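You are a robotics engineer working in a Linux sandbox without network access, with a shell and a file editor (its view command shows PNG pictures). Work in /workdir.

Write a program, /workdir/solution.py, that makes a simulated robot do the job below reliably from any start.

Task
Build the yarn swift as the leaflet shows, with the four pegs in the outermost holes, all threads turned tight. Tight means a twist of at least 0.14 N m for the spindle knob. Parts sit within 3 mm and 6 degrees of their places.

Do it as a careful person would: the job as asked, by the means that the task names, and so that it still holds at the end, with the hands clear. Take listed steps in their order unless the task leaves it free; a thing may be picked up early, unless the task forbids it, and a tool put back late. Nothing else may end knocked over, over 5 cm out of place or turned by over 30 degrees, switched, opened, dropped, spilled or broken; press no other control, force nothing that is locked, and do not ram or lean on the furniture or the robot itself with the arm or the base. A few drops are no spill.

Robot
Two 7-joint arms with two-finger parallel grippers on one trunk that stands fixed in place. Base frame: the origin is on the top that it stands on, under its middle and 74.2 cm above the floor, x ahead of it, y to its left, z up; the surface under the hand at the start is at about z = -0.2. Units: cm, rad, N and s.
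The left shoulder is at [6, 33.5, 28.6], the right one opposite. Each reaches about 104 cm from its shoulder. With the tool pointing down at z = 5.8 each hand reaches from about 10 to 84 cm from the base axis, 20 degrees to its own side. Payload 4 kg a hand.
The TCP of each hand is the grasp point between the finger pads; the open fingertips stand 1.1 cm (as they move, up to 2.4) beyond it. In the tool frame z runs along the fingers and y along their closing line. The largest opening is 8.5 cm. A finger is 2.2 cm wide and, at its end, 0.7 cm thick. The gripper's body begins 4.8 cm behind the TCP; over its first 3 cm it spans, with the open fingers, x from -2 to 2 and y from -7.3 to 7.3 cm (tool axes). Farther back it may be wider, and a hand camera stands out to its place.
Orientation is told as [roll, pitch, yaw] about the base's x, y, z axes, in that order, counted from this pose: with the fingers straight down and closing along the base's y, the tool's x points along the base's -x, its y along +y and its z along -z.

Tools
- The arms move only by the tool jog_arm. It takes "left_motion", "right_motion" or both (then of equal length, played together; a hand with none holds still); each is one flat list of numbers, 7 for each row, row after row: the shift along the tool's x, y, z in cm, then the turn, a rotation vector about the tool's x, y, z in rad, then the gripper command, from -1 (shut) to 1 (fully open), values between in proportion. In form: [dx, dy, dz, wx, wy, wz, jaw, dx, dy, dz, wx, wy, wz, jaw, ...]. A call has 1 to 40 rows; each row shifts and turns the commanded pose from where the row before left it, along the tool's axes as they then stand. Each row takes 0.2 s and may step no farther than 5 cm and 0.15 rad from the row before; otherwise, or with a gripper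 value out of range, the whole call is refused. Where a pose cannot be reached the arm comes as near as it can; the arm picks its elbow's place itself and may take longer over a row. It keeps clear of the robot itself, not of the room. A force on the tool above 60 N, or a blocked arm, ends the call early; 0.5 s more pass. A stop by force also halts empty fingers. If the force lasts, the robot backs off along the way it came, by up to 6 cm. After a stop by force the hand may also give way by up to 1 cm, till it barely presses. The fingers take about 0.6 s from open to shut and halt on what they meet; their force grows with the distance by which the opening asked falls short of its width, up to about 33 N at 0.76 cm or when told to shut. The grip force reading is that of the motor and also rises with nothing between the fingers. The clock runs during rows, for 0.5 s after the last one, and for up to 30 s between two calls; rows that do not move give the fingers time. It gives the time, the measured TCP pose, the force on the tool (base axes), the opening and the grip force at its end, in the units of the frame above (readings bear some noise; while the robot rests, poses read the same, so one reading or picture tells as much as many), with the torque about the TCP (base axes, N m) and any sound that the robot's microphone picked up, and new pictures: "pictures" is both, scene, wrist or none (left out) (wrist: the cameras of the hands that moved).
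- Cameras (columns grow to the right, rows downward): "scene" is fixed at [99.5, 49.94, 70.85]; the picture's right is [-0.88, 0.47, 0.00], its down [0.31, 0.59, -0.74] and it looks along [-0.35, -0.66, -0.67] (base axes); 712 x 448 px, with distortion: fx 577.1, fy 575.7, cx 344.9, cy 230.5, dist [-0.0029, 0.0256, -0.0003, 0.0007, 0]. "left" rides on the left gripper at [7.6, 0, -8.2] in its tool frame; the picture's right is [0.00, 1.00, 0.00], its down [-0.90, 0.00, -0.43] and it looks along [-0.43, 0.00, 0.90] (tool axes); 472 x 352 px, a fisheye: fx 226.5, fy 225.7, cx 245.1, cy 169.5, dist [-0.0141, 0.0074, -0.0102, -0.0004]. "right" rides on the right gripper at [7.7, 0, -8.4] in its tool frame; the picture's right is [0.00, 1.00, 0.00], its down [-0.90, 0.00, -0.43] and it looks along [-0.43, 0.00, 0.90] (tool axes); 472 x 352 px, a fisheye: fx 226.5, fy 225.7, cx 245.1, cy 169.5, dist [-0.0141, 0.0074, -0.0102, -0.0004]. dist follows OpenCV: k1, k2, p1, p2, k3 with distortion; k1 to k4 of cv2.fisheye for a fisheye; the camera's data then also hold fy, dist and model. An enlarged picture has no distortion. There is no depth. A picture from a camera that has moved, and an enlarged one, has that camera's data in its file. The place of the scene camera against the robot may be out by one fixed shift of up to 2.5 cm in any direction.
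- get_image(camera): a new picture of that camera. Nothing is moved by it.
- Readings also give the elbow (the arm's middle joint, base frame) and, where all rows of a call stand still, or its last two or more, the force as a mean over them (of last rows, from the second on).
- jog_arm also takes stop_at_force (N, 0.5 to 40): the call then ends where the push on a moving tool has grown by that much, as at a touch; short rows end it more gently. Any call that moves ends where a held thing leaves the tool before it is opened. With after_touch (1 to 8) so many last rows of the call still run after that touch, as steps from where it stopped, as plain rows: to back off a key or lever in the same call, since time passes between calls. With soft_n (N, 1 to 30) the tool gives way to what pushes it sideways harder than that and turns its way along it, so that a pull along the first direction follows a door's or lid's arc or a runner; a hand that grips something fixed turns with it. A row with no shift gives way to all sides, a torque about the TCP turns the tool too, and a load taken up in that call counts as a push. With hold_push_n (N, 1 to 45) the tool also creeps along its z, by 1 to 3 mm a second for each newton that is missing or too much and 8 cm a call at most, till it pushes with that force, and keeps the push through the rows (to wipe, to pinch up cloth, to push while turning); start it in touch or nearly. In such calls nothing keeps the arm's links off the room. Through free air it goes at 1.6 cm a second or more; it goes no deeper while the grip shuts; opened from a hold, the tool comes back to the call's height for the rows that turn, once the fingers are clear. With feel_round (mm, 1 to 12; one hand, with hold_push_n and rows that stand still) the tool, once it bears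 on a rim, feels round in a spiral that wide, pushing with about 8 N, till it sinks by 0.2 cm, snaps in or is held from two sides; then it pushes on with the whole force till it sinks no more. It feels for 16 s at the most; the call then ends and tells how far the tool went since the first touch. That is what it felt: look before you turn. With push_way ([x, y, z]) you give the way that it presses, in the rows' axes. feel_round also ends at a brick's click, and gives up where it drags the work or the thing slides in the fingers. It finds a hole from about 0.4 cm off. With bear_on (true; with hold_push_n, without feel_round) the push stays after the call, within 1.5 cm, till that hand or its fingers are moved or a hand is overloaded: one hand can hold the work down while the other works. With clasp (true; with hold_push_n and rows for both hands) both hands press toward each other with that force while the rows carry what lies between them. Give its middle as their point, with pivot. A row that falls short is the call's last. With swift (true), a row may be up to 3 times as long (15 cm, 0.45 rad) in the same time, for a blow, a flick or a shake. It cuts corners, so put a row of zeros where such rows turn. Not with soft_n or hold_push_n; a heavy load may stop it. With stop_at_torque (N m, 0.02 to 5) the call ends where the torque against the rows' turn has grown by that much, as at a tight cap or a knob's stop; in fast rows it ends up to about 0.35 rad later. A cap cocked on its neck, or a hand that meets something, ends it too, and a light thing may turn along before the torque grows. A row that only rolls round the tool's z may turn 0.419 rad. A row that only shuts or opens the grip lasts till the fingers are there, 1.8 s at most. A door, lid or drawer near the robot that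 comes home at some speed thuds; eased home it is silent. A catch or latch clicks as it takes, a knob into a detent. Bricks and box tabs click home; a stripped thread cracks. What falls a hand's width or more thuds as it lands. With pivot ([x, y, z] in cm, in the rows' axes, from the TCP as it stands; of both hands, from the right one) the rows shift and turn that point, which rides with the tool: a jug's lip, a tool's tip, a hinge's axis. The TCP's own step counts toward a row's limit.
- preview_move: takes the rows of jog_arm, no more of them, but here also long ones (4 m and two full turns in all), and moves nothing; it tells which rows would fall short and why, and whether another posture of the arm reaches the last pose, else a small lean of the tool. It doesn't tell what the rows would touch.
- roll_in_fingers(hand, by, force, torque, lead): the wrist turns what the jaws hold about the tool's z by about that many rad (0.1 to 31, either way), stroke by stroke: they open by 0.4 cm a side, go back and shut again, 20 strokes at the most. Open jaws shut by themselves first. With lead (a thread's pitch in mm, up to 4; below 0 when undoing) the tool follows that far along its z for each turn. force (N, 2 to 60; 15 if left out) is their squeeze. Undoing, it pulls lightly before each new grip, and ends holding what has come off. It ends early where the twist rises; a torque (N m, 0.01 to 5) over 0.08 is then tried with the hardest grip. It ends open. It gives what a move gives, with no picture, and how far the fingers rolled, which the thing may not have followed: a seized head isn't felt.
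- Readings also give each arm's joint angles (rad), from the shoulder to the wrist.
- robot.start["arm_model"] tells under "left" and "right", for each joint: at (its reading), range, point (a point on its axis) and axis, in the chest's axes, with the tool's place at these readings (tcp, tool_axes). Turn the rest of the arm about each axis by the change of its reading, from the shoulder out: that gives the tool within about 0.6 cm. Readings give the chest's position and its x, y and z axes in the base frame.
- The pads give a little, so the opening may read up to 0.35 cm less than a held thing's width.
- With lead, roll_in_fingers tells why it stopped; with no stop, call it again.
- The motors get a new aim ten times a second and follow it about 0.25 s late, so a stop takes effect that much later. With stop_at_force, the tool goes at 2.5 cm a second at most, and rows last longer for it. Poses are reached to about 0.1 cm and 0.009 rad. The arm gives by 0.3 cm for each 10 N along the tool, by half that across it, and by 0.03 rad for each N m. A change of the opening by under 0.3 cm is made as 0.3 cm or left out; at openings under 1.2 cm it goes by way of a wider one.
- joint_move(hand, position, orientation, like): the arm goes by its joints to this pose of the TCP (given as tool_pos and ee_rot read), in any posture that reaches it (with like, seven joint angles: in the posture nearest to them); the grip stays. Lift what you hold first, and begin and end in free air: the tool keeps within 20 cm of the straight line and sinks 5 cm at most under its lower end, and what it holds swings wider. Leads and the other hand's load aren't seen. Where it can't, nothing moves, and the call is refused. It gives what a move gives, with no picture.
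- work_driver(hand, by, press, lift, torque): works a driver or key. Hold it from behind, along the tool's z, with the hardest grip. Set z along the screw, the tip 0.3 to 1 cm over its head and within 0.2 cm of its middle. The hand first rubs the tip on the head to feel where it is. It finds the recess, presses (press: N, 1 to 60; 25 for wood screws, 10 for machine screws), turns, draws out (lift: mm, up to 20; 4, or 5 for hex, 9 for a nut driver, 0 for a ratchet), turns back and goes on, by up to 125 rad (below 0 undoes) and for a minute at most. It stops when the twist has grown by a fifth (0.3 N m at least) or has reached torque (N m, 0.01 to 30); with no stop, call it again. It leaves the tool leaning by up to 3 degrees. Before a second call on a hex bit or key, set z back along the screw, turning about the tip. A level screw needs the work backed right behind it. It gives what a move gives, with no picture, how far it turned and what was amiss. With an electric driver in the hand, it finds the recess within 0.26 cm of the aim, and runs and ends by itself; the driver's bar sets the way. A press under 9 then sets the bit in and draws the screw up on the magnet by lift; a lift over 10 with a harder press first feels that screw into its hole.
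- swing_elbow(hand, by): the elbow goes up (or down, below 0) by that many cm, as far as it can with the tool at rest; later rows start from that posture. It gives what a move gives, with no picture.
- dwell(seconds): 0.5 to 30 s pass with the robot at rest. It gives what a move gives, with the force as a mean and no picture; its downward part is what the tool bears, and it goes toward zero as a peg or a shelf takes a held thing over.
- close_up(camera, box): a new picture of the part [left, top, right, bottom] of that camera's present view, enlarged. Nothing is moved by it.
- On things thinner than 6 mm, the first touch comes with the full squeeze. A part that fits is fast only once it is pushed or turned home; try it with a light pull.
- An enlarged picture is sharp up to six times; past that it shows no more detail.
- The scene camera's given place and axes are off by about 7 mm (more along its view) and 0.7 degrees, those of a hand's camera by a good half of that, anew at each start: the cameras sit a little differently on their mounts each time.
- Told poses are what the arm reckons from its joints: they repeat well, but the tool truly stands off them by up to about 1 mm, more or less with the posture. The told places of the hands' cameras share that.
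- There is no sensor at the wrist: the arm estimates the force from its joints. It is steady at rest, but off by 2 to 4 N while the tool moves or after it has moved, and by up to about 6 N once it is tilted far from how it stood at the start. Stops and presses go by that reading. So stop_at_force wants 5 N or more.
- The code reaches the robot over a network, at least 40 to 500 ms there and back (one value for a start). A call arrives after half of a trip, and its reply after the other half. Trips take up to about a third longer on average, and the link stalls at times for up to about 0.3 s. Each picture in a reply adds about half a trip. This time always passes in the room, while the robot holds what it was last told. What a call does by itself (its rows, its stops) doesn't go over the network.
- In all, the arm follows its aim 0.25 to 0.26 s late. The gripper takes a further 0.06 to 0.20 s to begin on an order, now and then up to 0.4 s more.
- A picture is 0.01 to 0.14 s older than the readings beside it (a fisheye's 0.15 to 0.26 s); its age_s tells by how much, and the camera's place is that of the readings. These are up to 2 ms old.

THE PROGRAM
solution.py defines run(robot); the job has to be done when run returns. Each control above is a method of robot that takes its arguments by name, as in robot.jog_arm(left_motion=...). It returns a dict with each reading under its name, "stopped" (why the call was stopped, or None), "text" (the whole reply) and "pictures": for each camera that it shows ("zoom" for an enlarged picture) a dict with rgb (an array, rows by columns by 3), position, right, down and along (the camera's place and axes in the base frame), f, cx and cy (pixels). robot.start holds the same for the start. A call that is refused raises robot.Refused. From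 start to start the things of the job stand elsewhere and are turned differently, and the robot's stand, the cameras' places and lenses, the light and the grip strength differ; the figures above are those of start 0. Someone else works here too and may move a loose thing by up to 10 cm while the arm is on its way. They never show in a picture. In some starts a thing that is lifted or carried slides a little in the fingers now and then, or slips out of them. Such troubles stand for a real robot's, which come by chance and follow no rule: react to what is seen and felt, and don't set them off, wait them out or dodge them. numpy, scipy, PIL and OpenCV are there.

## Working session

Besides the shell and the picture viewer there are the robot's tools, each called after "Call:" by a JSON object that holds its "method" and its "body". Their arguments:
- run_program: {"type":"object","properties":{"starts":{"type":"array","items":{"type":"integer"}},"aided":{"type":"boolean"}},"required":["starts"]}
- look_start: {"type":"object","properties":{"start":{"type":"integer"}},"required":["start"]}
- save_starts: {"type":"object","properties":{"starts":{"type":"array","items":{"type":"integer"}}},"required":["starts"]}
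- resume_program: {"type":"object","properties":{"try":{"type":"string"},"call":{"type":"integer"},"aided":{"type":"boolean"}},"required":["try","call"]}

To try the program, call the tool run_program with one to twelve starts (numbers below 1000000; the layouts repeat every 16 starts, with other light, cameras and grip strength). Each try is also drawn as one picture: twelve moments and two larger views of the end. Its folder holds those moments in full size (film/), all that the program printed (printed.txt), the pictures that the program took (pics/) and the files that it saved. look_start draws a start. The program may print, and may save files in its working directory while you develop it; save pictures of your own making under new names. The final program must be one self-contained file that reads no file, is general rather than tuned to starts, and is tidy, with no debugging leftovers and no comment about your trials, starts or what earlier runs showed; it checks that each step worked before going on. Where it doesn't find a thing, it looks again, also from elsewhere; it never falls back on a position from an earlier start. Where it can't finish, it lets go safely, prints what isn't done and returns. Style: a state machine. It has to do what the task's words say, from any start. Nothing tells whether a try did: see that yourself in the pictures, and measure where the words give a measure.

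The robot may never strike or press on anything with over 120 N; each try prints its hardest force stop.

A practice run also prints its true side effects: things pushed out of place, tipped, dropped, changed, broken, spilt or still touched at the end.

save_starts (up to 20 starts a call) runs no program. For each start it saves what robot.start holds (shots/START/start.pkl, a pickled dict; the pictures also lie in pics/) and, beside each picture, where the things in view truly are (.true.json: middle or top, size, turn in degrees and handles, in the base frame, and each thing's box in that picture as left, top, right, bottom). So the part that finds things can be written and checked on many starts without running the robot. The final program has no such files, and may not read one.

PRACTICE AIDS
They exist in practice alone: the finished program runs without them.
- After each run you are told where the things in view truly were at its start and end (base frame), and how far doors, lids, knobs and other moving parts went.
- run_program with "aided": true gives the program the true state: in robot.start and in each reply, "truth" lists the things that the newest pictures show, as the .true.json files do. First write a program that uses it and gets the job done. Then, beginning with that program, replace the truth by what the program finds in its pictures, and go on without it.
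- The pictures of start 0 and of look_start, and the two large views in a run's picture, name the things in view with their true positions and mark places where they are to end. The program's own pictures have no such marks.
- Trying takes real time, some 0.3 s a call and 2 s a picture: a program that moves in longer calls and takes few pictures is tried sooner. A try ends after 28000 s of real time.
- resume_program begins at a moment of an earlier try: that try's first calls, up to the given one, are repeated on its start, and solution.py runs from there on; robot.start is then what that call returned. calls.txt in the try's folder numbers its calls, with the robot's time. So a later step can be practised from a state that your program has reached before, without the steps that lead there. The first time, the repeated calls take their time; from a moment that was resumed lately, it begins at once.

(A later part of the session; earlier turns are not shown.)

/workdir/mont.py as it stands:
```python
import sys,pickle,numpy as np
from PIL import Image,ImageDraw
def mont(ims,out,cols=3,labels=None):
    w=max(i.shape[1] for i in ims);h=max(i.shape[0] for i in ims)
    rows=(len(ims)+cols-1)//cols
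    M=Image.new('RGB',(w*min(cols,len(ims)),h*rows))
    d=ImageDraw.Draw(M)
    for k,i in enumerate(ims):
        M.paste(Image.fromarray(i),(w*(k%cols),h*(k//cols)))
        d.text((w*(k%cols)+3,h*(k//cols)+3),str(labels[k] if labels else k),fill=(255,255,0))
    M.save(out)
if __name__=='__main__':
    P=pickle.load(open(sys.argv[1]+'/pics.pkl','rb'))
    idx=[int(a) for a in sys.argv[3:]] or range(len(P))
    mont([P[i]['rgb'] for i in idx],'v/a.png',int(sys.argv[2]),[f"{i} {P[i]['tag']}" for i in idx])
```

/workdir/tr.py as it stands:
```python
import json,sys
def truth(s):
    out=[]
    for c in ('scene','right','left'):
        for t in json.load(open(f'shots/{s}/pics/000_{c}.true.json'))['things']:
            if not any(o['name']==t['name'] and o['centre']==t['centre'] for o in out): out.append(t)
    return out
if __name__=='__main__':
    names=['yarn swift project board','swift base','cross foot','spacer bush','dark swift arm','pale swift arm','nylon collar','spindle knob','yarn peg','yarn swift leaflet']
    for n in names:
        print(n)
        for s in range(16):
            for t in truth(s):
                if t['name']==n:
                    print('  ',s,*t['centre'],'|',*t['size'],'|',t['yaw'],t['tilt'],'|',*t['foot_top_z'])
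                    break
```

```bash
cd /workdir && cat src/f_bench.py src/g_crew.py dev/e8.py dev/tail.py
```

```text
# ---------------------------------------------------------------- the bench

# The leaflet: height of each part's seat on the spindle (at scale 1) and its turn against the base.
STACK = {"cross foot": (0.0, np.pi / 2), "bush": (2.0, 0), "dark arm": (4.8, np.pi / 4),
         "pale arm": (4.8, 3 * np.pi / 4), "collar": (6.8, 0), "knob": (8.0, 0)}
PEGS = ("peg 1", "peg 2", "peg 3", "peg 4")
ARMS = ("dark arm", "pale arm")


def kind_of(name):
    return "peg" if name in PEGS else name


class Relief:
    """Heights of all that is on the board. Slopes round it stand for the leaflet and other things."""

    CELL = 0.2
    CORNER = np.array([-80, -50])

    def __init__(self, board, bodies, slopes=True):
        self.frame, self.widened = inverse(board.pose), {}
        x, y = np.meshgrid(*[np.arange(low, -low, self.CELL, dtype=np.float32) for low in self.CORNER])
        behind = np.sign(self.frame[1, 3]) * y - board.shape.half[1] - 2.5
        beyond = np.abs(x) - board.shape.half[0] - 6
        self.heights = np.float32(slopes * np.maximum(np.clip(2.3 * behind, 0, 29), np.clip(beyond, 0, 15)) - 0.9)
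        skins = [apply(self.frame, solid.skin) for body in bodies for solid in body.solids()]
        for skin in sorted(skins, key=lambda points: points[:, 2].max()):
            cv2.fillConvexPoly(self.heights, cv2.convexHull(self.cells(skin)), skin[:, 2].max())

    def cells(self, points):
        cells = np.round((points[:, :2] - self.CORNER) / self.CELL).astype(np.int32)
        return np.clip(cells, 0, np.int32(self.heights.shape[::-1]) - 1)

    def lift(self, points, beside, above):
        """How far the points must rise to be that far beside or above everything."""
        if beside not in self.widened:
            size = 2 * round(beside / self.CELL) + 1
            self.widened[beside] = cv2.dilate(self.heights, cv2.getStructuringElement(cv2.MORPH_ELLIPSE, (size, size)))
        points = apply(self.frame, points)
        cols, rows = self.cells(points).T
        return np.max(self.widened[beside][rows, cols] + above - points[:, 2])


class Bench:
    """What is known of the board and the parts. `fitted` names those that are built in."""

    def __init__(self, board, scale):
        self.board, self.scale, self.kit = board, scale, kit(scale)
        self.parts, self.fitted = {}, ["base"]

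    def without(self, *names):
        return [self.board] + [body for name, body in self.parts.items() if name not in names]

    def relief(self, *names):
        return Relief(self.board, self.without(*names))

    def rack_places(self):
        return [self.board.pose @ pose(self.scale * np.array([37.25, y, 2])) for y in (10.5, 3.5, -3.5, -10.5)]

    def seats(self, name):
        """The poses in which a part may be fitted."""
        if name in PEGS:
            holes = [self.parts[arm].pose @ pose(self.scale * np.array([x, 0, 2])) for arm in ARMS for x in (18, -18)]
            taken = [self.parts[peg].place for peg in PEGS if peg in self.fitted and peg != name]
            return [hole for hole in holes if all(norm(hole[:3, 3] - place) > 8 for place in taken)]
        if name == "pale arm":
            return [self.parts["dark arm"].pose @ pose(turn=np.pi / 2 * Z)]
        return [self.as_in_leaflet(name).pose]

    def as_in_leaflet(self, name):
        height, turn = STACK[name]
        return Body(self.kit[name], self.parts["base"].pose @ pose(self.scale * height * Z, turn * Z))

    def in_the_way(self, name):
        """Loose parts that lie where this one goes, or so near that they could not be gripped afterwards."""
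        if not isinstance(self.kit[kind_of(name)], Bar):
            return []
        seated = self.as_in_leaflet(name)
        relief, room = Relief(self.board, [seated], False), 3.4 + 0.7 * STACK[name][0]
        return [other for other in STACK if other != name and other not in self.fitted and
                max(relief.lift(self.parts[other].skin, 2.2, 0) * (name == "cross foot"),
                    relief.lift(self.parts[other].place[None], room, 0)) > 1]

    def lay_bys(self, name):
        """Poses on free felt between the arms: first upright, then lying in various directions."""
        shape, board = self.parts[name].shape, self.board
        swift = [self.as_in_leaflet(bar) for bar in ("cross foot",) + ARMS * (name in ("collar", "knob"))]
        relief, later = self.relief(name), Relief(board, swift, False)
        spots = grid(board.pose, *(board.shape.half[:2] - (10, 3.5)), 1).reshape(-1, 3)
        spots = spots[np.argsort(norm(spots - (board.place[0] - 2, 0, 0)))]
        yaws = np.arange(0, 2 * np.pi, np.pi / 4) + bearing(board.pose[:3, 0])
        if isinstance(shape, Bar):
            attitudes = [(0, yaw) for yaw in yaws[:4]]
        else:
            attitudes = [(0, 0)] * (name not in PEGS) + [(np.pi / 2, yaw) for yaw in yaws]
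        for (roll, yaw), room in product(attitudes, (4.0, 2.4, 1.2)):
            body = resting(shape, pose(turn=yaw * Z)[:3, :3] @ pose(turn=roll * X)[:3, :3])
            skin = body.skin
            for spot in spots:
                if relief.lift(skin + spot, room, 0) < 0.1 and later.lift(skin + spot, 2.2 * len(swift), 0) < 0.1:
                    yield shifted(body.pose, spot)
                    break


# ---------------------------------------------------------------- planning

LEANS = (0.0, 0.15, 0.35, 0.55, 0.8, -0.3, -0.55, -0.8)
BEST_LEAN = {"collar": 0.15, "knob": 0.0, "peg": 0.15}


@dataclass
class Plan:
    """The tool poses at which to pick a part and to put it, in its final place or aside."""
    cost: float
    arm: Arm
    pick: np.ndarray
    put: np.ndarray
    opening: float
    final: bool


def grip_width(shape):
    if isinstance(shape, Bar):
        return 2 * shape.half[1]
    return 2 * (shape.radius - shape.distance(np.array([shape.radius * X + shape.top / 2 * Z]))[0])


def grips(name, shape, final):
    """Tool poses in a part's frame, with their costs, in series from deep to shallow."""
    leans, shifts = ((0.0,), (0.0,)) if final and name == "knob" else (LEANS, (0.0, 0.5, -0.5))
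    offsets = (0.0, 3.9, 6.0, 9.0)[final:] if isinstance(shape, Bar) else (0.0,)
    tip = fingertip(grip_width(shape))
    for lean, offset, shift in product(leans, offsets, shifts):
        pinch = tool_pose((-offset, 0, shape.top / 2), 0, lean)
        cost = 2 * abs(lean - BEST_LEAN.get(kind_of(name), 0.35)) + 0.4 * (offset - offsets[0] + abs(shift))
        yield [(cost + 3 * (0.8 - depth) ** 2, pinch @ pose((shift, 0, depth - tip)))
               for depth in np.arange(0.8, -0.35, -0.1)]


def symmetries(name, shape):
    """The turns that leave a part as it was."""
    spins = [pose(turn=2 * np.pi * k * Z) for k in np.linspace(0, 1, 2 if isinstance(shape, Bar) else 24, False)]
    if name in ("bush", "collar"):
        spins += [pose(shape.top * Z, np.pi * X) @ spin for spin in spins]
    return spins


def crowding(relief, tool, width):
    """The cost of having the hand at a pose, and the opening that there is room for."""
    fingers, _ = hand_skin(width)
    if relief.lift(apply(tool, fingers), 0.2, 0.24) < 0:
        for cost, play, beside in ((0.0, 1.6, 1.0), (0.4, 1.6, 0.4), (1.5, 0.7, 0.2)):
            fingers, rest = (apply(tool, points) for points in hand_skin(width + play))
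            if relief.lift(fingers, beside, 0.24) < 0 and relief.lift(rest, 1.2, 0.9) < 0:
                return cost, width + play
    return np.inf, None


def best_stance(arm, frames, grip, relief, width):
    """Of a part's like poses, the one that suits a grip best: cost, that pose's number, opening."""
    best = np.inf, None, None
    for number, frame in enumerate(frames):
        tool = frame @ grip
        if tool[2, 2] < -0.5:
            cost = arm.strain(tool) + 2 * abs(tool[2, 1]) + 0.5 * (1 + tool[2, 2])
            if cost < best[0]:
                extra, opening = crowding(relief, tool, width)
                if cost + extra < best[0]:
                    best = cost + extra, number, opening
    return best


def plan_move(arms, relief, name, body, goals, final):
    """The best way to bring a part to one of the goals in one grip, or None."""
    turns, width, plans = symmetries(name, body.shape), grip_width(body.shape), []
    starts, ends = [body.pose @ turn for turn in turns], [goal @ turn for goal in goals for turn in turns]
    for arm, depths in product(arms, grips(name, body.shape, final)):
        for cost, grip in depths:
            if any(plan.cost < cost for plan in plans):
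                break
            pick_cost, pick, opening = best_stance(arm, starts, grip, relief, width)
            put_cost, put, _ = best_stance(arm, ends * (pick is not None), grip, relief, width)
            if put is not None:
                cost += pick_cost + put_cost
                plans.append(Plan(cost, arm, starts[pick] @ grip, ends[put] @ grip, opening, final))
                break
    return min(plans, key=lambda plan: plan.cost, default=None)


def plan_for(arms, bench, name, due):
    """A plan to fit a part or, where it isn't due or one grip won't do, to lay it down better."""
    body, relief = bench.parts[name], bench.relief(name)
    seats = bench.seats(name) if due else [bench.as_in_leaflet(name).pose]

    def plan(start, goals, final=False):
        return plan_move(arms, relief, name, body.at(start), goals, final)

    direct = due and plan(body.pose, seats, True)
    if direct:
        return direct
    lay_bys = list(bench.lay_bys(name))
    upright = [lay_by for lay_by in lay_bys if tilt(lay_by) < 0.1]
    # A part that leans out of reach is gripped as if it stood straighter; it settles when let go.
    righting = swing(body.pose[:3, 2], Z)
    turns = [share * righting for share in ((0, 0.5, 0.75, 1.0) if 0.1 < norm(righting) < 0.7 else (0,))]
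    options = []
    for lay_by in lay_bys:
        if options and tilt(lay_by) > 0.1 and upright:
            break
        onward = plan(lay_by, seats, True) or tilt(lay_by) > 0.1 and plan(lay_by, upright)
        for turn in turns if onward else ():
            found = plan(pose(body.middle, turn) @ shifted(body.pose, -body.middle),
                         [shifted(lay_by, norm(turn) * body.shape.half[1] * Z)])
            if found:
                options.append((found.cost + onward.cost + 3 * norm(turn) ** 0.3, found))
    if not options:
        raise Setback(f"the {name} can't be gripped where it is")
    return min(options, key=lambda option: option[0])[1]


# ---------------------------------------------------------------- moving and looking about

SURE = 0.42
CALIBRATION_VIEWS = ((-1.9, 0.4, 28, 12), (-1.0, -0.15, 23, 18), (0.0, 0.35, 23, 18),
                     (1.0, -0.15, 23, 18), (1.9, 0.4, 28, 26))


def rolls_of(kind):
    """The attitudes in which a part may come to rest."""
    return {"base": (0,), "peg": (np.pi / 2, 0), "bush": (0, 0.5, np.pi / 2), "collar": (0, 0.45),
            "knob": (0, 0.5, np.pi / 2, np.pi)}.get(kind, (0, 0.33))


class Crew:
    """Both arms at the bench. One works while the other waits aside."""

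    def __init__(self, robot):
        self.arms = Arm(robot, "left"), Arm(robot, "right")
        self.active, self.bench = self.arms[1], None

    def survey(self):
        """Find the board and calibrate the cameras on it. Returns the views taken."""
        views = [arm.first_view for arm in self.arms]
        for arm in self.arms:
            arm.go(shifted(arm.aim, max(0, 28 - arm.aim[2, 3]) * Z), tool_pose((45, 26 * arm.sign, 33), 0, 0.25))
            views.append(arm.look())
        board, _ = find_board(views, 0.5, 0.4)
        heights = []
        for number, arm in enumerate(self.arms):
            other = self.arms[1 - number]
            other.go(shifted(other.aim, max(0, 28 - other.aim[2, 3]) * Z), other.rest_pose())
            taken, along = [], X * np.sign(board.pose[1, 0]) * arm.sign
            for twist, lean, distance, offset in CALIBRATION_VIEWS:
                tool = arm.viewpoint(apply(board.pose, offset * along), distance, twist * arm.sign, lean)
                arm.go(shifted(tool, max(0, 16 - tool[2, 3]) * Z))
                taken.append(arm.look())
            arm.fix, height = calibrate(taken, board)
            for view in views[number:4:2]:
                view.pose = view.told @ arm.fix
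            views += taken
            heights.append(height)
        self.bench = Bench(*find_board(views, np.mean(heights), 0.0))
        return views

    def travel(self, arm, goal, relief=None, load=None, opening=None):
        """Take a hand and its load (a body in the tool frame) to a pose, over whatever is in the way."""
        if arm is not self.active:
            self.travel(self.active, self.active.rest_pose())
            self.active = arm
        relief = relief or self.bench.relief()
        points = np.vstack([*hand_skin(round(arm.gap)), *hand_skin(round(opening or arm.gap)),
                            *([load.skin] if load else [])])
        step, margin = (2.0, 1.2) if load else (3.0, 2.0)
        path = [arm.aim] + arm.route(arm.aim, [goal], step)
        straight = np.array([tool[2, 3] for tool in path])
        needed = straight + [relief.lift(apply(tool, points), margin, 0.8 * margin) for tool in path]
        needed = np.maximum(needed, straight.min() if load else straight)
        needed[[0, -1]] = np.maximum(needed, straight)[[0, -1]]
        apart = np.abs(np.subtract.outer(*[np.arange(len(path))] * 2))
        rises = np.max(needed - step * np.maximum(apart - 1, 0), axis=1) - straight
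        arm.go(*[shifted(tool, rise * Z) for tool, rise in zip(path, rises)], goal, opening=opening)

    def vantage(self, point, distance):
        """Bring a camera over a point. Returns its arm."""
        relief, options = self.bench.relief(), []
        for arm, twist, lean in product(self.arms, np.linspace(-2, 2, 9), (0.1, 0.35, 0.6)):
            tool = arm.viewpoint(point, distance, twist, lean)
            ends = [tool @ pose(side * Y) for side in (-5, 5)]
            rise = max(0, *[relief.lift(apply(end, np.vstack(hand_skin(8))), 2.0, 1.6) for end in ends])
            tool = shifted(tool, rise * Z)
            slant = norm(unit((tool @ arm.mount)[:3, 3] - point)[:2])
            effort = 0.15 * abs(twist - arm.roll) + 0.6 * (arm is not self.active)
            options.append((max(map(arm.strain, ends)) + 5 * slant ** 2 + rise / 5 + effort, arm, tool))
        return min(options, key=lambda option: option[0])[1:]

    def overlook(self, point):
        arm, tool = self.vantage(point, 27)
        self.travel(arm, tool, opening=WIDE_OPEN)
        return arm.look()

    def close_ups(self, body):
        """Two enlarged pictures of a body from above."""
        arm, tool = self.vantage(body.middle, 17 + 0.45 * body.shape.half.max())
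        views = []
        for side in (-5, 5):
            self.travel(arm, tool @ pose(side * Y), opening=WIDE_OPEN)
            views.append(arm.close_up(body.skin, 2.0))
        return views

    def lookouts(self):
        board = self.bench.board
        return [apply(board.pose, board.shape.half * (x, y * np.sign(board.pose[0, 1]), 0))
                for y in (0.6, -0.4) for x in (-0.7, -0.25, 0.2, 0.65)]


_N={'swift base':'base','cross foot':'cross foot','spacer bush':'bush','dark swift arm':'dark arm','pale swift arm':'pale arm','nylon collar':'collar','spindle knob':'knob','yarn peg':'peg'}
def run(robot):
    c=Crew(robot); robot.tag='survey'; V=c.survey(); b=c.bench
    T={}
    for r in [robot.start]+[l[2] for l in robot.log]:
        t=r.get('truth') or []
        for x in (t['things'] if isinstance(t,dict) else t):
            if x['name'] in _N: T[_N[x['name']]]=x
    for n,f in zip(PEGS,b.rack_places()): b.parts[n]=Body(b.kit['peg'],f)
    robot.tag='over'
    V+=[c.overlook(p) for p in c.lookouts()[:3]]
    _pk.dump(({a.side:a.fix for a in c.arms},b.board.pose,b.scale),open('cal.pkl','wb'))
    for n in ('base','pale arm','dark arm','cross foot','collar','bush','knob'):
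        sh=b.kit[n]
        f=sightings(n,sh,rolls_of(n),V,b.board.pose,(50,24),b.without(n),4)
        note(n,[(np.round(x.middle-T[n]['centre'],1).tolist(),round(float(x.support),2)) for x in f[:5]])
        true=Body(sh,pose(T[n]['centre'],Z*np.radians(T[n]['yaw']))@pose(-sh.middle))
        good=[x for x in f if norm(x.middle-T[n]['centre'])<1]+[true]
        bad=[x for x in f if norm(x.middle-T[n]['centre'])>2]
        b.parts[n]=good[0]
        robot.tag=('good',n,good[0].pose); c.close_ups(good[0])
        if bad and n in('cross foot','bush','knob'): robot.tag=('bad',n,bad[0].pose); c.close_ups(bad[0])
    robot.tag=('good','peg',b.parts['peg 2'].pose); c.close_ups(b.parts['peg 2'])


# ---- dev only
import pickle as _pk, time as _tm, traceback as _tb
np.set_printoptions(precision=3, suppress=True, linewidth=200)
class _Logged:
    def __init__(s, robot):
        s._r = robot; s.start = robot.start; s.Refused = robot.Refused; s.log = []; s.tag=''
    def __getstate__(s): return {}
    def __setstate__(s, d): pass
    def __getattr__(s, name):
        if name.startswith('_'): raise AttributeError(name)
        f = getattr(s._r, name)
        def call(**kw):
            r = f(**kw); s.log.append((name, kw, r, s.tag)); return r
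        return call
_run = run
def run(robot):
    L = _Logged(robot); t = _tm.time()
    try: _run(L)
    finally:
        _pk.dump((L.start, L.log), open('log.pkl', 'wb'))
        print('real', round(_tm.time() - t), 'cpu', round(_tm.process_time()), 'calls', len(L.log), 'from', round(t) % 10000)
```

```bash
cd /workdir && cat dev/mock.py dev/common.py dev/t15.py dev/t16.py; nproc; free -g
```

```text
"""Crude local stand-in for the robot: python3 dev/mock.py LAYOUT [slip chance] [seed]; runs /workdir/solution.py in /tmp/mock"""
exec(open('/workdir/dev/common.py').read())
import os,runpy
COL={'base':(205,130,100),'cross foot':(205,135,105),'bush':(120,95,85),'dark arm':(120,95,82),'pale arm':(245,220,160),'collar':(240,240,238),'knob':(225,205,120),'peg':(160,95,55),'board':(215,180,110)}
def boxq(lo,hi):
    out=[]
    for ax in range(3):
        u,v=(ax+1)%3,(ax+2)%3
        U=np.linspace(lo[u],hi[u],int((hi[u]-lo[u])/1.3)+2); W=np.linspace(lo[v],hi[v],int((hi[v]-lo[v])/1.3)+2)
        for side,c in((-1,lo[ax]),(1,hi[ax])):
            for i in range(len(U)-1):
                for j in range(len(W)-1):
                    q=np.zeros((4,3)); q[:,ax]=c; q[:,u]=U[[i,i+1,i+1,i]]; q[:,v]=W[[j,j,j+1,j+1]]; out.append((q[::side],1,0))
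    return out
@lru_cache(None)
def mesh(sh):
    out=[]; A=compass(np.linspace(0,2*np.pi,33))
    if isinstance(sh,Turned):
        for a,b in sh.walls():
            if a[0]==b[0]==0: continue
            P=np.linspace(a,b,int(norm(b-a)/1.)+2)
            for p,q in zip(P,P[1:]): out+=[(np.array([p[0]*A[i]+p[1]*Z,p[0]*A[i+1]+p[1]*Z,q[0]*A[i+1]+q[1]*Z,q[0]*A[i]+q[1]*Z]),.3 if q[1]<p[1] else 1,0) for i in range(32)]
    elif isinstance(sh,Bar):
        x,y,z=sh.half; out=boxq((-x,-y,0),(-sh.lap,y,2*z))+boxq((sh.lap,-y,0),(x,y,2*z))+[(q,.85 if sh.notch>0 else 1,0) for q,_,_ in boxq((-sh.lap,-y,z*(sh.notch<0)),(sh.lap,y,z+z*(sh.notch<0)))]
        for p,r in sh.holes:
            c=p*X+Z*(z if not p and sh.notch>0 else 2*z); out+=[(np.array([c,c+r*A[i],c+r*A[i+2],c+r*A[i+4]]),.2,.9) for i in range(0,32,4)]
    else: out=boxq(sh.middle-sh.half,sh.middle+sh.half)
    return [np.array(c) for c in zip(*out)]
class Mock:
    class Refused(Exception): pass
    def __init__(s,st,slip,seed):
        s.rng=np.random.default_rng(seed); s.slip=slip
        s.start=pickle.load(open(f'/workdir/shots/{st}/start.pkl','rb')); s.T=truth(st); s.B,s.s=tboard(s.T); s.K=kit(s.s)
        s.b=b=Bench(Body(s.K['board'],s.B),s.s); s.P=b.parts
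        for t in s.T:
            if t['name'] in NAMES and 'peg' not in t['name']:
                n=NAMES[t['name']]; body=tbody(t,b.kit)
                if t['tilt']>5: body=body.at(pose(t['centre'],pose(turn=s.B[:3,0]*np.radians(t['tilt']))[:3,:3]@(body.pose[:3,:3] if 'foot' in n else s.B[:3,:3]))@pose(-body.shape.middle))
                else: body=body.at(pose(at_height(t['centre'],s.B[2,3]),Z*np.radians(t['yaw'])))
                s.P[n]=body
        for n,f in zip(PEGS,b.rack_places()): s.P[n]=Body(b.kit['peg'],f)
        s.A={h:Arm(s,h) for h in('left','right')}; s.held={}; s.t=0; s.turned=0; s.cam={h:dict(s.start['pictures'][h]) for h in s.A}
        n=s.rng.normal(size=(500,1000)); s.tex=1+.25*blur(n,2)+.4*blur(n,8)
        s.start=dict(s.start,pictures={h:s.pic(h) for h in s.A},truth=s.T); s.last=None; s.mz=0
    def pic(s,h,box=None):
        a=s.A[h]; C=a.tool@a.mount; p=dict(s.cam[h]); H,W=352,472
        if box:
            d=(np.array([box[0]+box[2],box[1]+box[3]])/2-(p['cx'],p['cy']))/p['f']; C=C@pose(turn=(-d[1],d[0],0)); H=W
            f=236/np.tan((box[2]-box[0])/2/p['f']); p=dict(f=f,cx=236,cy=236)
        p.update(position=C[:3,3],right=C[:3,0],down=C[:3,1],along=C[:3,2],rgb=np.zeros((H,W,3),np.uint8))
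        if not box: p['dist']=[0,0,0,0]
        v=View(p,np.eye(4),a.tool,a.gap); d=(np.dstack(np.meshgrid(np.arange(W),np.arange(H)))-v.centre)/v.focal
        r=norm(d)+1e-9; ray=np.dstack([d,np.ones((H,W)) if box else r/np.tan(r)]); L=inverse(s.B)@C; ray=ray@L[:3,:3].T
        hit=L[:3,3]+ray*(L[2,3]/np.maximum(-ray[...,2],1e-3))[...,None]; e=(np.abs(hit[...,:2])-s.s*np.array([41,16.5])).max(-1)
        im=cv2.remap(s.tex,(hit[...,:2]*10+(500,250)).clip(-9,2000).astype(np.float32),None,1)[...,None]*np.array([95,115,130.])
        im[e>-.4]=COL['board']; im[e>0]=(150,125,90); im=u8(im); Q=[]
        for n,b in list(s.P.items())+[('board',s.b.board.solids()[1])]:
            for so in b.solids():
                q,k,bias=mesh(so.shape); q=apply(so.pose,q); N=unit(np.cross(q[:,2]-q[:,0],q[:,3]-q[:,1])); to=C[:3,3]-q.mean(1)
                ok=(np.sum(N*to,1)>0)&(unit(-to)@C[:3,2]>.45); col=np.array((190,190,195) if so.shape is s.b.kit['spindle'] else COL[kind_of(n)])*(k*(.62+.38*N[:,2]+.08*N[:,0]))[:,None]
                Q+=zip((bias-norm(to))[ok],(v.project(q[ok])[0]*16).astype(np.int32),col[ok].tolist())
        for _,q,c in sorted(Q,key=lambda x:x[0]): cv2.fillConvexPoly(im,q,c,cv2.LINE_8,4)
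        im[v.open_area==0]=40; p['rgb']=u8(blur(im,.8)+s.rng.normal(size=im.shape)*2); return p
    def reply(s,stopped=None):
        r={'stopped':stopped,'text':stopped or '','time_s':s.t,'pictures':{}}
        for h,a in s.A.items():
            r.update({h+'_tool_pos':a.tool[:3,3].copy(),h+'_ee_rot':Rotation.from_matrix(a.tool[:3,:3]@np.diag([-1,1,-1])).as_euler('xyz'),h+'_finger_gap':a.gap,h+'_force':np.zeros(3),h+'_moment':s.mz*Z,h+'_joint angles':[0]*6+[-a.sign*a.roll]})
        return r
    def get_image(s,camera): return {'pictures':{camera:s.pic(camera)}}
    def close_up(s,camera,box):
        assert 0<=box[0]<box[2]<=472 and 0<=box[1]<box[3]<=352
        return {'pictures':{'zoom':s.pic(camera,box)}}
    def dwell(s,seconds): assert .5<=seconds<=30; s.t+=seconds; return s.reply()
    def say(s,*w):
        if w!=s.last: print('  MOCK',round(s.t),*w)
        s.last=w
    def release(s,h):
        n,_=s.held.pop(h); b=s.P[n]; s.mz=0
        if n in STACK and norm((b.place-s.P['base'].place)[:2])<.25:
            seat=s.b.seats(n)[0]; s.P[n]=b.at(pose(seat[:3,3]+Z*(n=='knob')*.9*(1-s.turned/44),b.pose[:3,:3] if n=='dark arm' else seat[:3,:3])); return
        if n in PEGS and tilt(b.pose)<.1 and any(norm(b.place-f[:3,3])<1.3 for f in s.b.seats(n)+s.b.rack_places()):
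            s.P[n]=b.at(min(s.b.seats(n)+s.b.rack_places(),key=lambda f:norm(b.place-f[:3,3]))); return
        fall=b.skin[:,2].min()-s.B[2,3]; roll=round(tilt(b.pose)/(np.pi/2))*np.pi/2; yaw=bearing(b.pose[:3,2])+np.pi/2 if roll else bearing(b.pose[:3,0])
        if n in PEGS and not roll or fall>2 and n in('bush','knob'): roll=np.pi/2*(1 if n in PEGS else s.rng.integers(3)); yaw=s.rng.uniform(0,7)
        r=resting(b.shape,(pose(turn=yaw*Z)@pose(turn=roll*X))[:3,:3])
        for k in range(999):
            s.P[n]=r.at(shifted(r.pose,at_height(b.middle+s.rng.normal(size=3)*k*.1,s.B[2,3])))
            if s.b.relief(n).lift(s.P[n].skin,2. if fall>1 else .2,0)<.1: break
        s.say('laid',n,round(fall,1),round(roll,1))
    def jog_arm(s,stop_at_force=None,stop_at_torque=None,hold_push_n=None,**kw):
        h='left' if 'left_motion' in kw else 'right'; a=s.A[h]; rows=np.reshape(kw[h+'_motion'],(-1,7)); s.t+=.7
        assert 1<=len(rows)<=40 and norm(rows[:,:3]).max()<=5 and abs(rows[:,6]).max()<=1
        assert all(norm(r[3:6])<=(.15 if r[3] or r[4] else .419) for r in rows)
        for r in rows:
            s.t+=.2; old=a.tool; a.tool=a.tool@pose(r[:3],r[3:6]); a.roll+=wrap(a.twist(a.tool)-a.roll); want=(r[6]+1)*4.25
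            if abs(a.roll)>2.9: s.say('WRIST STOP',h)
            if norm(apply(a.tool,-31*Z)-a.shoulder)>73.5: s.say('OUT OF REACH',h)
            if h in s.held and want>a.gap: s.release(h)
            if h not in s.held:
                for n,b in s.P.items():
                    if n!='base' and want<grip_width(b.shape)<=a.gap and b.distance(apply(a.tool,np.array([[0,.5,1.8],[-.7,.5,2.2],[.7,.5,2.2]]))).min()<.1: s.held[h]=n,inverse(a.tool)@b.pose; want=grip_width(b.shape)
                a.gap=want
            n=s.held.get(h,[None])[0]; hand=apply(a.tool,np.vstack(hand_skin(round(a.gap,1)))); hit=None
            if n: s.P[n]=s.P[n].at(a.tool@s.held[h][1])
            on=n=='knob' and norm((s.P[n].place-s.P['base'].place)[:2])<.25
            for m,b in list(s.P.items())+[('board',s.b.board)]:
                if m!=n and distance_to([b],hand,.1).min()<-.1: hit='hand',m
                if n and m!=n and min(distance_to([b],s.P[n].skin,.1).min(),distance_to([s.P[n]],b.skin,.1).min())<-.13: hit=n,m
            if on and s.P[n].place[2]<s.B[2,3]+8*s.s+.9*(1-s.turned/44)-.15: hit=n,'thread'
            if on and abs(r[5])>.005 and not r[3]:
                s.turned+=r[5]
                if s.turned>44:
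                    s.turned=44; s.mz=.45
                    if stop_at_torque: return s.reply('torque')
            if hit and stop_at_force and r[:3]@a.tool[2,:3]<0:
                a.tool=old
                if n: s.P[n]=s.P[n].at(a.tool@s.held[h][1])
                s.say('touch',*hit); return s.reply('force')
            if hit: s.say('COLLISION',*hit)
            if n and not on and norm(r[:3])>.5 and s.rng.random()<s.slip: s.say('SLIP',n); s.release(h); a.gap=0.; return s.reply('the held thing left the tool')
        return s.reply()
if __name__=='__main__':
    a=sys.argv[1:]+['0','0']; m=Mock(int(a[0]),float(a[1]),int(a[2])); d=f'/tmp/mock{a[0]}'; os.makedirs(d,exist_ok=True); os.chdir(d); open('notes.txt','w')
    runpy.run_path('/workdir/solution.py')['run'](m)
    print(a[0],'t',round(m.t),'off:',{n:round(float(e),2) for n in list(STACK)+list(PEGS) for e in [min(norm(m.P[n].place-f[:3,3]) for f in m.b.seats(n))] if e>.2})
import glob,pickle,sys,time,json
import numpy as np
sys.path.insert(0,'/workdir')
np.set_printoptions(precision=3,suppress=True,linewidth=170)
for f in sorted(glob.glob('/workdir/src/*.py')):
    exec(compile(open(f).read(),f,'exec'),globals())
from mont import mont
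from tr import truth
from PIL import Image
def rpose(r,h): return pose(r[h+'_tool_pos'],Rotation.from_euler('xyz',r[h+'_ee_rot']).as_matrix()@np.diag([-1.,1,-1]))
def u8(x): return np.clip(x,0,255).astype(np.uint8)
def things(t): return t['things'] if isinstance(t,dict) else t
def load(run,fix=None):
    """views of a logged run"""
    start,log=pickle.load(open(glob.glob(f'/workdir/runs/{run}')[0]+'/log.pkl','rb'))
    out=[];last=start;tr=start.get('truth')
    for i,(name,kw,r,tag) in enumerate([('start',{},start,'start')]+log):
        if 'left_tool_pos' in r: last=r
        tr=r.get('truth',tr)
        for k,p in r.get('pictures',{}).items():
            h=kw['camera'] if k=='zoom' else k
            if h=='scene': continue
            v=View(p,fix[h] if fix else np.eye(4),rpose(last,h),last[h+'_finger_gap']); v.side=h; v.tag=tag; v.truth=tr and things(tr); v.call=i
            out.append(v)
    return out
def tboard(T):
    b=[t for t in T if 'project' in t['name']][0]; z=[t for t in T if t['name']=='swift base'][0]['foot_top_z'][0]
    return pose(at_height(b['centre'],z),Z*np.radians(b['yaw'])),b['size'][0]/82
def draw(v,bodies,others=(),k=1,crop=None):
    im=cv2.resize(u8(v.rgb),None,fx=k,fy=k,interpolation=cv2.INTER_CUBIC); allp=[]
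    for b in bodies:
        p,_=edges_in_sight(b,v,[o for o in list(others)+list(bodies) if o is not b])
        for q in v.project(p)[0]:
            q=((q+.5)*k-.5).round().astype(int); allp.append(q); im[max(q[1]-1,0):q[1]+1,max(q[0]-1,0):q[0]+1]=(0,255,0)
    if crop and allp:
        c=np.clip(np.mean(allp,0).astype(int),crop//2,np.array(im.shape[1::-1])-crop//2); im=im[c[1]-crop//2:c[1]+crop//2,c[0]-crop//2:c[0]+crop//2]
    return im
NAMES={'swift base':'base','cross foot':'cross foot','spacer bush':'bush','dark swift arm':'dark arm','pale swift arm':'pale arm','nylon collar':'collar','spindle knob':'knob','yarn peg':'peg'}
def tbody(t,K):
    sh=K[NAMES[t['name']]]; return Body(sh,pose(np.array(t['centre'])-sh.middle*(4.6 if 'base' in t['name'] else 1),Z*np.radians(t['yaw'])))
def calibrated(run,st):
    V=load(run); B,s=tboard(truth(st)); K=kit(s); fix={}
    for h in('left','right'): fix[h],z=calibrate([v for v in V if v.side==h and v.tag=='survey'],Body(K['board'],B))
    return load(run,fix),B,s
def note(*w): print(*w)
def surveyed(run):
    fix,B,s=pickle.load(open('/workdir/dev/cal.pkl','rb'))[run]
    return load(run,fix),B,s
def mosaic(V,frame,hx,hy,step=.1):
    pts=grid(frame,hx,hy,step); acc=0;w=1e-9
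    for v in V:
        im,ok=v.from_above(pts); k=(ok*v.merit(pts)**6)[...,None]; acc=acc+k*im; w=w+k
    return u8(acc/w)[::-1]
def ran(run):
    fix,B,s=pickle.load(open(glob.glob(f'/workdir/runs/{run}')[0]+'/cal.pkl','rb'))
    return load(run,fix),B,s
def calls(run,a=0,b=None):
    start,log=pickle.load(open(glob.glob(f'/workdir/runs/{run}')[0]+'/log.pkl','rb'))
    for i,(n,kw,r,tag) in list(enumerate(log,1))[a:b]:
        if 'time_s' not in r or n in('close_up','get_image'): continue
        h=kw.get('hand') or ('left' if 'left_motion' in kw else 'right' if 'right_motion' in kw else h)
        print(i,n[:4],h[0],len(kw.get(h+'_motion',[]))//7,r['time_s'],r[h+'_tool_pos'],r[h+'_finger_gap'],r[h+'_force'],np.round(r[h+'_joint angles'],1),(r['stopped'] or '')[:50],tag if isinstance(tag,str) else '')
exec(open('dev/common.py').read())
class Fake: pass
for st in map(int,sys.argv[1:]):
    r=Fake(); r.start=pickle.load(open(f'shots/{st}/start.pkl','rb'))
    arms=Arm(r,'left'),Arm(r,'right')
    T=truth(st); B,s=tboard(T); b=Bench(Body(kit(s)['board'],B),s)
    for t in T:
        if t['name'] in NAMES and 'peg' not in t['name']:
            n=NAMES[t['name']]; body=tbody(t,b.kit)
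            if n=='base': body=body.at(pose(at_height(t['centre'],B[2,3]),Z*np.radians(t['yaw'])))
            elif t['tilt']>5:
                R=pose(turn=B[:3,0]*np.radians(t['tilt']))[:3,:3]@(body.pose[:3,:3] if 'foot' in n else B[:3,:3])
                body=body.at(pose(t['centre'],R)@pose(-body.shape.middle))
            b.parts[n]=body
    for n,f in zip(PEGS,b.rack_places()): b.parts[n]=Body(b.kit['peg'],f)
    out=[];t0=time.time()
    for due in list(STACK)+list(PEGS):
        for k in range(6):
            n=(b.in_the_way(due)+[due])[0]
            try: p=plan_for(arms,b,n,n==due)
            except Setback as e: out.append(str(e)); b.parts[n]=b.parts[n].at(b.seats(n)[0]); break
            p.grip=inverse(b.parts[n].pose)@p.pick; p.goal=p.put@inverse(p.grip)
            lean=np.arctan2(p.grip[2,0],abs(p.grip[2,2]))
            if p.cost>1.5 or not p.final: out.append(f"{n.split()[-1] if 'arm' not in n else n[:4]}{'' if p.final else '*'+str(apply(inverse(B),p.goal[:3,3])[:2].round())}:{p.arm.side[0]} l{lean:.2f}{' MIS%.2f'%p.grip[2,1] if abs(p.grip[2,1])>.01 else ''} c{p.cost:.1f} t{p.arm.twist(b.parts[n].pose@p.grip):.1f}>{p.arm.twist(p.goal@p.grip):.1f}")
            b.parts[n]=b.parts[n].at(p.goal)
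            if p.final: break
        b.fitted.append(n)
    print(st,round(time.time()-t0),' | '.join(out))
exec(open('dev/common.py').read())
import os
for d in sorted(glob.glob('runs/019_*')):
    run=os.path.basename(d); st=int(run.split('start')[1])
    V,B,s=ran(run); K=kit(s); T={NAMES[t['name']]:t for t in truth(st%16) if t['name'] in NAMES}; TB,ts=tboard(truth(st%16))
    print(st,'dz',round(B[2,3]-TB[2,3],2),'s',round(s/ts,4)); N=dict(l.split(' [',1) for l in open(d+'/notes.txt') if ' [(' in l)
    Zs=[v for v in V if isinstance(v.tag,tuple)]
    for a,b in zip(Zs[::2],Zs[1::2]):
        g,n,P=a.tag; body=measure(n,Body(K[n],P),[a,b],[Body(K['board'],B)],(.4,.15))
        gr=fit(body,[a,b],.1,0,growth=.03).growth
        f=eval('['+N[n]) if n in N else []
        print('  ',g,n.ljust(10),(body.middle-T[n]['centre']).round(2),'tilt',round(np.degrees(tilt(body.pose))),T[n]['tilt'],'sup',round(body.support,2),'col',round(colour_match(n,body,[a,b]),2),'gr',round(gr,3),'rough',([x[1] for x in f if (norm(np.array(x[0]))<1)==(g=='good')]+[0])[0])
2
               total        used        free      shared  buff/cache   available
Mem:               3           0           3           0           0           3
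Swap:              0           0           0
```

View /workdir/start0/pics/000_scene.png

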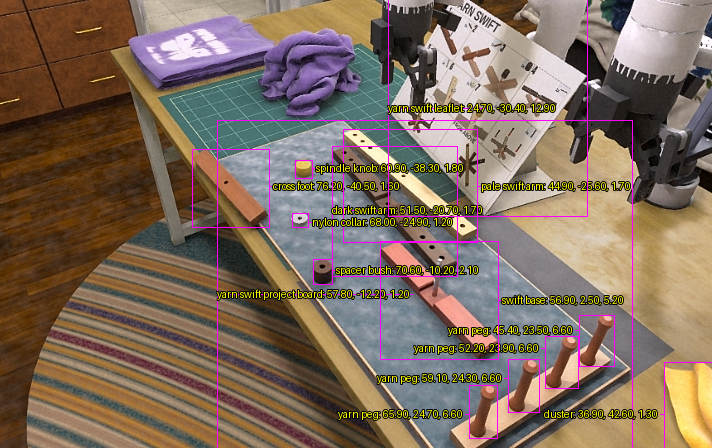

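```bash
cd /workdir && cat dev/lib1.py dev/e4.py dev/e5.py dev/e6.py; ls runs
```

```text
class Bot2(Bot):
    def __init__(s,robot):
        super().__init__(robot)
        s.cmd={h:s.pose(h) for h in s.jaw}
    def path(s,h,pts,gap=None,step=4,turn=.14,hold=0,tag='go',**kw):
        if gap is not None: s.jaw[h]=float(np.clip(gap/8.5*2-1,-1,1))
        p0,Ra=s.cmd[h]; out=[]
        for p,R in pts:
            if R is None:R=Ra
            if p is None:p=p0
            p=np.array(p,float)
            w=Rot.from_matrix(Ra.T@R).as_rotvec()
            n=int(max(1,np.ceil(np.linalg.norm(p-p0)/step-1e-6),np.ceil(np.linalg.norm(w)/turn)))
            Rc=Ra
            for i in range(n):
                out.append(list(Rc.T@(p-p0)/n)+list(w/n)+[s.jaw[h]])
                Rc=Rc@Rot.from_rotvec(w/n).as_matrix()
            p0,Ra=p,R
        out+=[[0,0,0,0,0,0,s.jaw[h]]]*hold
        for i in range(0,len(out),40):
            s.last=s.r.jog_arm(**{h+'_motion':[float(x) for r in out[i:i+40] for x in r]},**kw)
            if s.last['stopped']:break
        s.cmd[h]=(p0,Ra)
        pm,Rm=s.pose(h)
        s.show(h,f'{tag} err {np.round(pm-p0,2)} {np.round(Rot.from_matrix(Rm@Ra.T).as_rotvec()*1000)}')
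        if s.last['stopped'] or 'hold_push_n' in kw or 'soft_n' in kw: s.cmd[h]=s.pose(h)
        return s.last
    def go(s,h,p=None,R=None,**kw): return s.path(h,[(p,R)],**kw)
    def rel(s,h,d,**kw): return s.go(h,s.cmd[h][0]+np.array(d,float),**kw)
    def exact(s,h,p,R,tol=.03,n=4):
        p=np.array(p,float); q=p.copy(); Q=R
        for i in range(n):
            s.path(h,[(q+[.4,.4,2.2],Rot.from_rotvec([0,0,.02]).as_matrix()@Q),(q+[0,0,1.6],Q),(None,None),(q,Q)],step=.8,tag='exact')
            pm,Rm=s.pose(h); e=p-pm
            print('   miss',np.round(e,2),np.round(Rot.from_matrix(R@Rm.T).as_rotvec()*1000), s.last[h+'_joint angles'])
            if np.linalg.norm(e[:2])<tol: break
            q=q+e; Q=R@Rm.T@Q
    def zoom_at(s,cam,P,half=38,tag=''):
        c=dict(s.r.start['pictures'][cam]) if cam in s.r.start.get('pictures',{}) else None
        if cam=='scene':
            if c is None: c=s.pic('scene')
            d=np.array(P)-c['position']; u=c['cx']+c['f']*d@c['right']/(d@c['along']); v=c['cy']+c['f']*d@c['down']/(d@c['along']); W,H=712,448
        else:
            p,R=s.pose(cam); d=R.T@(np.array(P)-p)-[7.65,0,-8.3]
            x,y,z=d[1],d@[-.903,0,-.429],d@[-.429,0,.903]; r=np.hypot(x,y)+1e-9; th=np.arctan2(r,z)
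            u=245+226*th*x/r; v=169.5+226*th*y/r; W,H=472,352
        u=np.clip(u,half,W-half);v=np.clip(v,half,H-half)
        return s.pic(cam,[int(u-half),int(v-half),int(u+half),int(v+half)],tag)
    def tell(s,*names):
        for n in names:
            t=s.truth['things'] if isinstance(s.truth,dict) else s.truth
            for x in t:
                if x['name']==n: print('     ',n,x['centre'],x['yaw'],x['tilt'],x['foot_top_z'],{k:v for k,v in x.items() if k not in('name','centre','yaw','tilt','foot_top_z','size','box')})
def unit(a): return np.array([np.cos(a),np.sin(a),0])
def yawpath(p0,p1,y0,y1,t0,t1):
    n=int(max(2,abs(y1-y0)/.5+1))
    return [(np.array(p0)+(np.array(p1)-p0)*k/n,rot(y0+(y1-y0)*k/n,t0+(t1-t0)*k/n)) for k in range(1,n+1)]
Z=np.array([0,0,1.])
def at(p,z): return np.array([p[0],p[1],z],float)
def run(robot):
  b=Bot2(robot); h='right'
  try:
    N=('spindle knob','swift base','pale swift arm')
    J=lambda g:g/8.5*2-1
    def rows(r,tag,**kw):
        t=time.time()
        b.last=robot.jog_arm(right_motion=[float(x) for a in r for x in a],**kw); b.show(h,tag); print('    j',b.last[h+'_joint angles'],round(time.time()-t,1))
    for i in range(12):
        j=b.last[h+'_joint angles'][6]
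        n=int((j+2.6)/.4)
        g=J(3.0)
        try:
            rows([[0,0,0,0,0,0,g]]*(i>0)+[[0,0,.008,0,0,.4,g]]*n,'turn',**({'stop_at_torque':.15} if i>5 else {}))
        except robot.Refused as e:
            print('refused',e)
            rows([[0,0,0,0,0,0,g]]*(i>0)+[[0,0,.008*n,0,0,0,g]]+[[0,0,0,0,0,.4,g]]*n,'turn',**({'stop_at_torque':.15} if i>5 else {}))
        stop=b.last['stopped']
        b.truth=b.last['truth']; b.tell(*N)
        n=int((2.6-b.last[h+'_joint angles'][6])/.4+.1)
        rows([[0,0,0,0,0,0,J(4.6)]]+[[0,0,0,0,0,-.4,J(4.6)]]*n,'back')
        if b.thing('spindle knob')['foot_top_z'][0]<8.15: break
    for i in range(2):
        b.last=robot.roll_in_fingers(hand=h,by=(12,1)[i],force=15,torque=(0.2,.3)[i],lead=1.25); b.show(h,'roll')
        b.pic(h); b.tell(*N)
    b.zoom_at(h,[58,1.7,8.5])
  finally:
    b.save()
def run(robot):
  b=Bot2(robot); h='right'
  try:
    b.go(h,None,rot(-3.1),turn=.14)
    b.go(h,gap=5); b.rel(h,[0,0,8])
    b.path(h,yawpath(b.cmd[h][0],[60,-25,20],-3.1,-1,0,0))
    h='left'
    b.go(h,[58,22,22],rot(0)); b.pic(h)
    pegs=[b.thing('yarn peg',i) for i in range(4)]
    S=np.array(b.thing('swift base')['centre'])
    for k,(depth,ang) in enumerate(((3.3,45),(0.3,135))):
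        t=pegs[k]; c=np.array(t['centre']); top=t['foot_top_z'][1]
        # find the hole
        H=S+17.3*unit(np.radians(ang))
        b.go(h,at(H,12)+[4,0,0],rot(0),gap=4)
        p=b.zoom_at(h,at(H,7.1),half=50,tag='hole')
        import cv2
        g=cv2.GaussianBlur(p['rgb'].astype(np.float32).sum(2),(0,0),2)
        b.go(h,at(c,top+4),gap=4.5)
        b.zoom_at(h,at(c,top-2),half=60,tag='peg')
        b.go(h,at(c,top-depth),step=1,stop_at_force=8)
        b.go(h,gap=0)
        b.go(h,at(c,top-depth+2.5),step=.3,stop_at_force=25)
        b.go(h,at(c,top-depth+12),step=2)
        b.pic(h,tag='held'); b.zoom_at(h,b.cmd[h][0]-[0,0,8-depth],tag='held'); b.tell('yarn peg')
        b.zoom_at('scene',b.cmd[h][0]-[0,0,3],half=30)
        b.go(h,at(H,top-depth+12),step=2)
        b.go(h,at(H,7.1+10.6-depth+.4),step=2)
        b.zoom_at(h,at(H,7.1),tag='over');b.tell('yarn peg','pale swift arm')
        b.go(h,at(H,7.1+10.6-depth-2.2),step=.2,stop_at_force=5)
        b.zoom_at(h,at(H,7.1),tag='in');b.tell('yarn peg','pale swift arm','dark swift arm','swift base')
        b.go(h,gap=4.5); b.rel(h,[0,0,8]); b.pic(h);b.tell('yarn peg','pale swift arm','dark swift arm','swift base')
        b.go(h,at(S+17.3*unit(np.radians(135)),22)+[4,0,0])
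  finally:
    b.save()
def things(t): return t['things'] if isinstance(t,dict) else t
def run(robot):
    T=things(robot.start['truth'])
    get=lambda n:[t for t in T if t['name']==n]
    b=get('yarn swift project board')[0]
    B=pose(at_height(b['centre'],get('swift base')[0]['foot_top_z'][0]),Z*np.radians(b['yaw']))
    L,R=Arm(robot,'left'),Arm(robot,'right')
    full=abs(b['centre'][1]--2.3)<.06
    for arm,mid in ((L,20),(R,-18)):
        if arm is L: R.move(R.rest_pose())
        way=np.sign(arm.roll)
        for tw,lean,d in ((1.9,.4,28),(1.,-.15,21),(0,.6,21),(-1.,-.15,21),(-1.9,.4,28)):
            p=apply(B,X*(mid+(10*np.sign(tw*way) if d>25 else 0)))
            g=arm.viewpoint(p,d,tw*way,lean)
            st=arm.move(g,rest=1)
            robot.tag='survey'; arm.look()
            print(arm.side,st,'strain',arm.strain(g),'err',arm.tool[:3,3]-g[:3,3],rotvec(inverse(g)@arm.tool),arm.twist(g),robot.log[-2][2][arm.side+'_joint angles'],robot.log[-2][2]['time_s'])
        if full:
            names=('swift base','yarn peg') if arm is L else ('spacer bush','nylon collar','spindle knob','cross foot','dark swift arm','pale swift arm')
            for n in names:
                t=sorted(get(n),key=lambda t:-t['centre'][0])[0]; c=np.array(t['centre']); a=compass(np.radians(t['yaw']))
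                spots=[(c,3.)]
                if 'dark' in n: spots+=[(c+14.5*a,5.5),(c-14.5*a,5.5)]
                if 'peg' in n: spots=[(c,5.5)]
                if 'base' in n: spots=[(c,4.5)]
                for p,m in spots:
                    way=np.sign(arm.roll)
                    for tw,lean in ((1.4,-.15),(0,.4),(-1.4,-.15)):
                        tall=n in('swift base','yarn peg')
                        g=arm.viewpoint(p,22 if tall else 19,tw*way,-.4 if tall and lean<0 else lean)
                        up=lambda f:shifted(f,Z*max(0,18-f[2,3]))
                        st=arm.move(up(arm.aim),up(g),g,rest=1)
                        robot.tag=n; arm.close_up(p,m)
                        print(n,st,arm.strain(g),arm.tool[:3,3]-g[:3,3])
        arm.move(shifted(arm.aim,10*Z),arm.rest_pose())
    if full:
        print(robot.preview_move(right_motion=[0,0,3,0,0,0,1]))
        print(robot.preview_move(right_motion=[0,0,3,0,0,0,1,60,0,0,0,0,0,1]))
        # the left camera looks at the right hand
        L.move(tool_pose((52,8,26),-np.pi/2,1.5),rest=1)
        for h,gap in ((np.pi/2,8.5),(np.pi/2,5),(np.pi/2,1.5),(0,5),(-np.pi/2,3.3)):
            print(R.move(tool_pose((52,-17,20),h,0),opening=gap,rest=4))
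            robot.tag='hand'; L.close_up(R.tool[:3,3]+7*Z,12)
002_start4
003_start14
004_start14
005_start14
006_start14
007_start14
008_start14
009_start14
010_start14
011_start14
012_start14
014_start0
014_start10
014_start12
014_start9
015_start17
015_start18
015_start21
015_start23
015_start24
015_start27
015_start29
015_start41
016_start11
016_start27
017_start27
018_start32
018_start33
018_start37
018_start39
018_start40
018_start43
018_start44
018_start45
019_start32
019_start33
019_start37
019_start40
019_start44
019_start45
```

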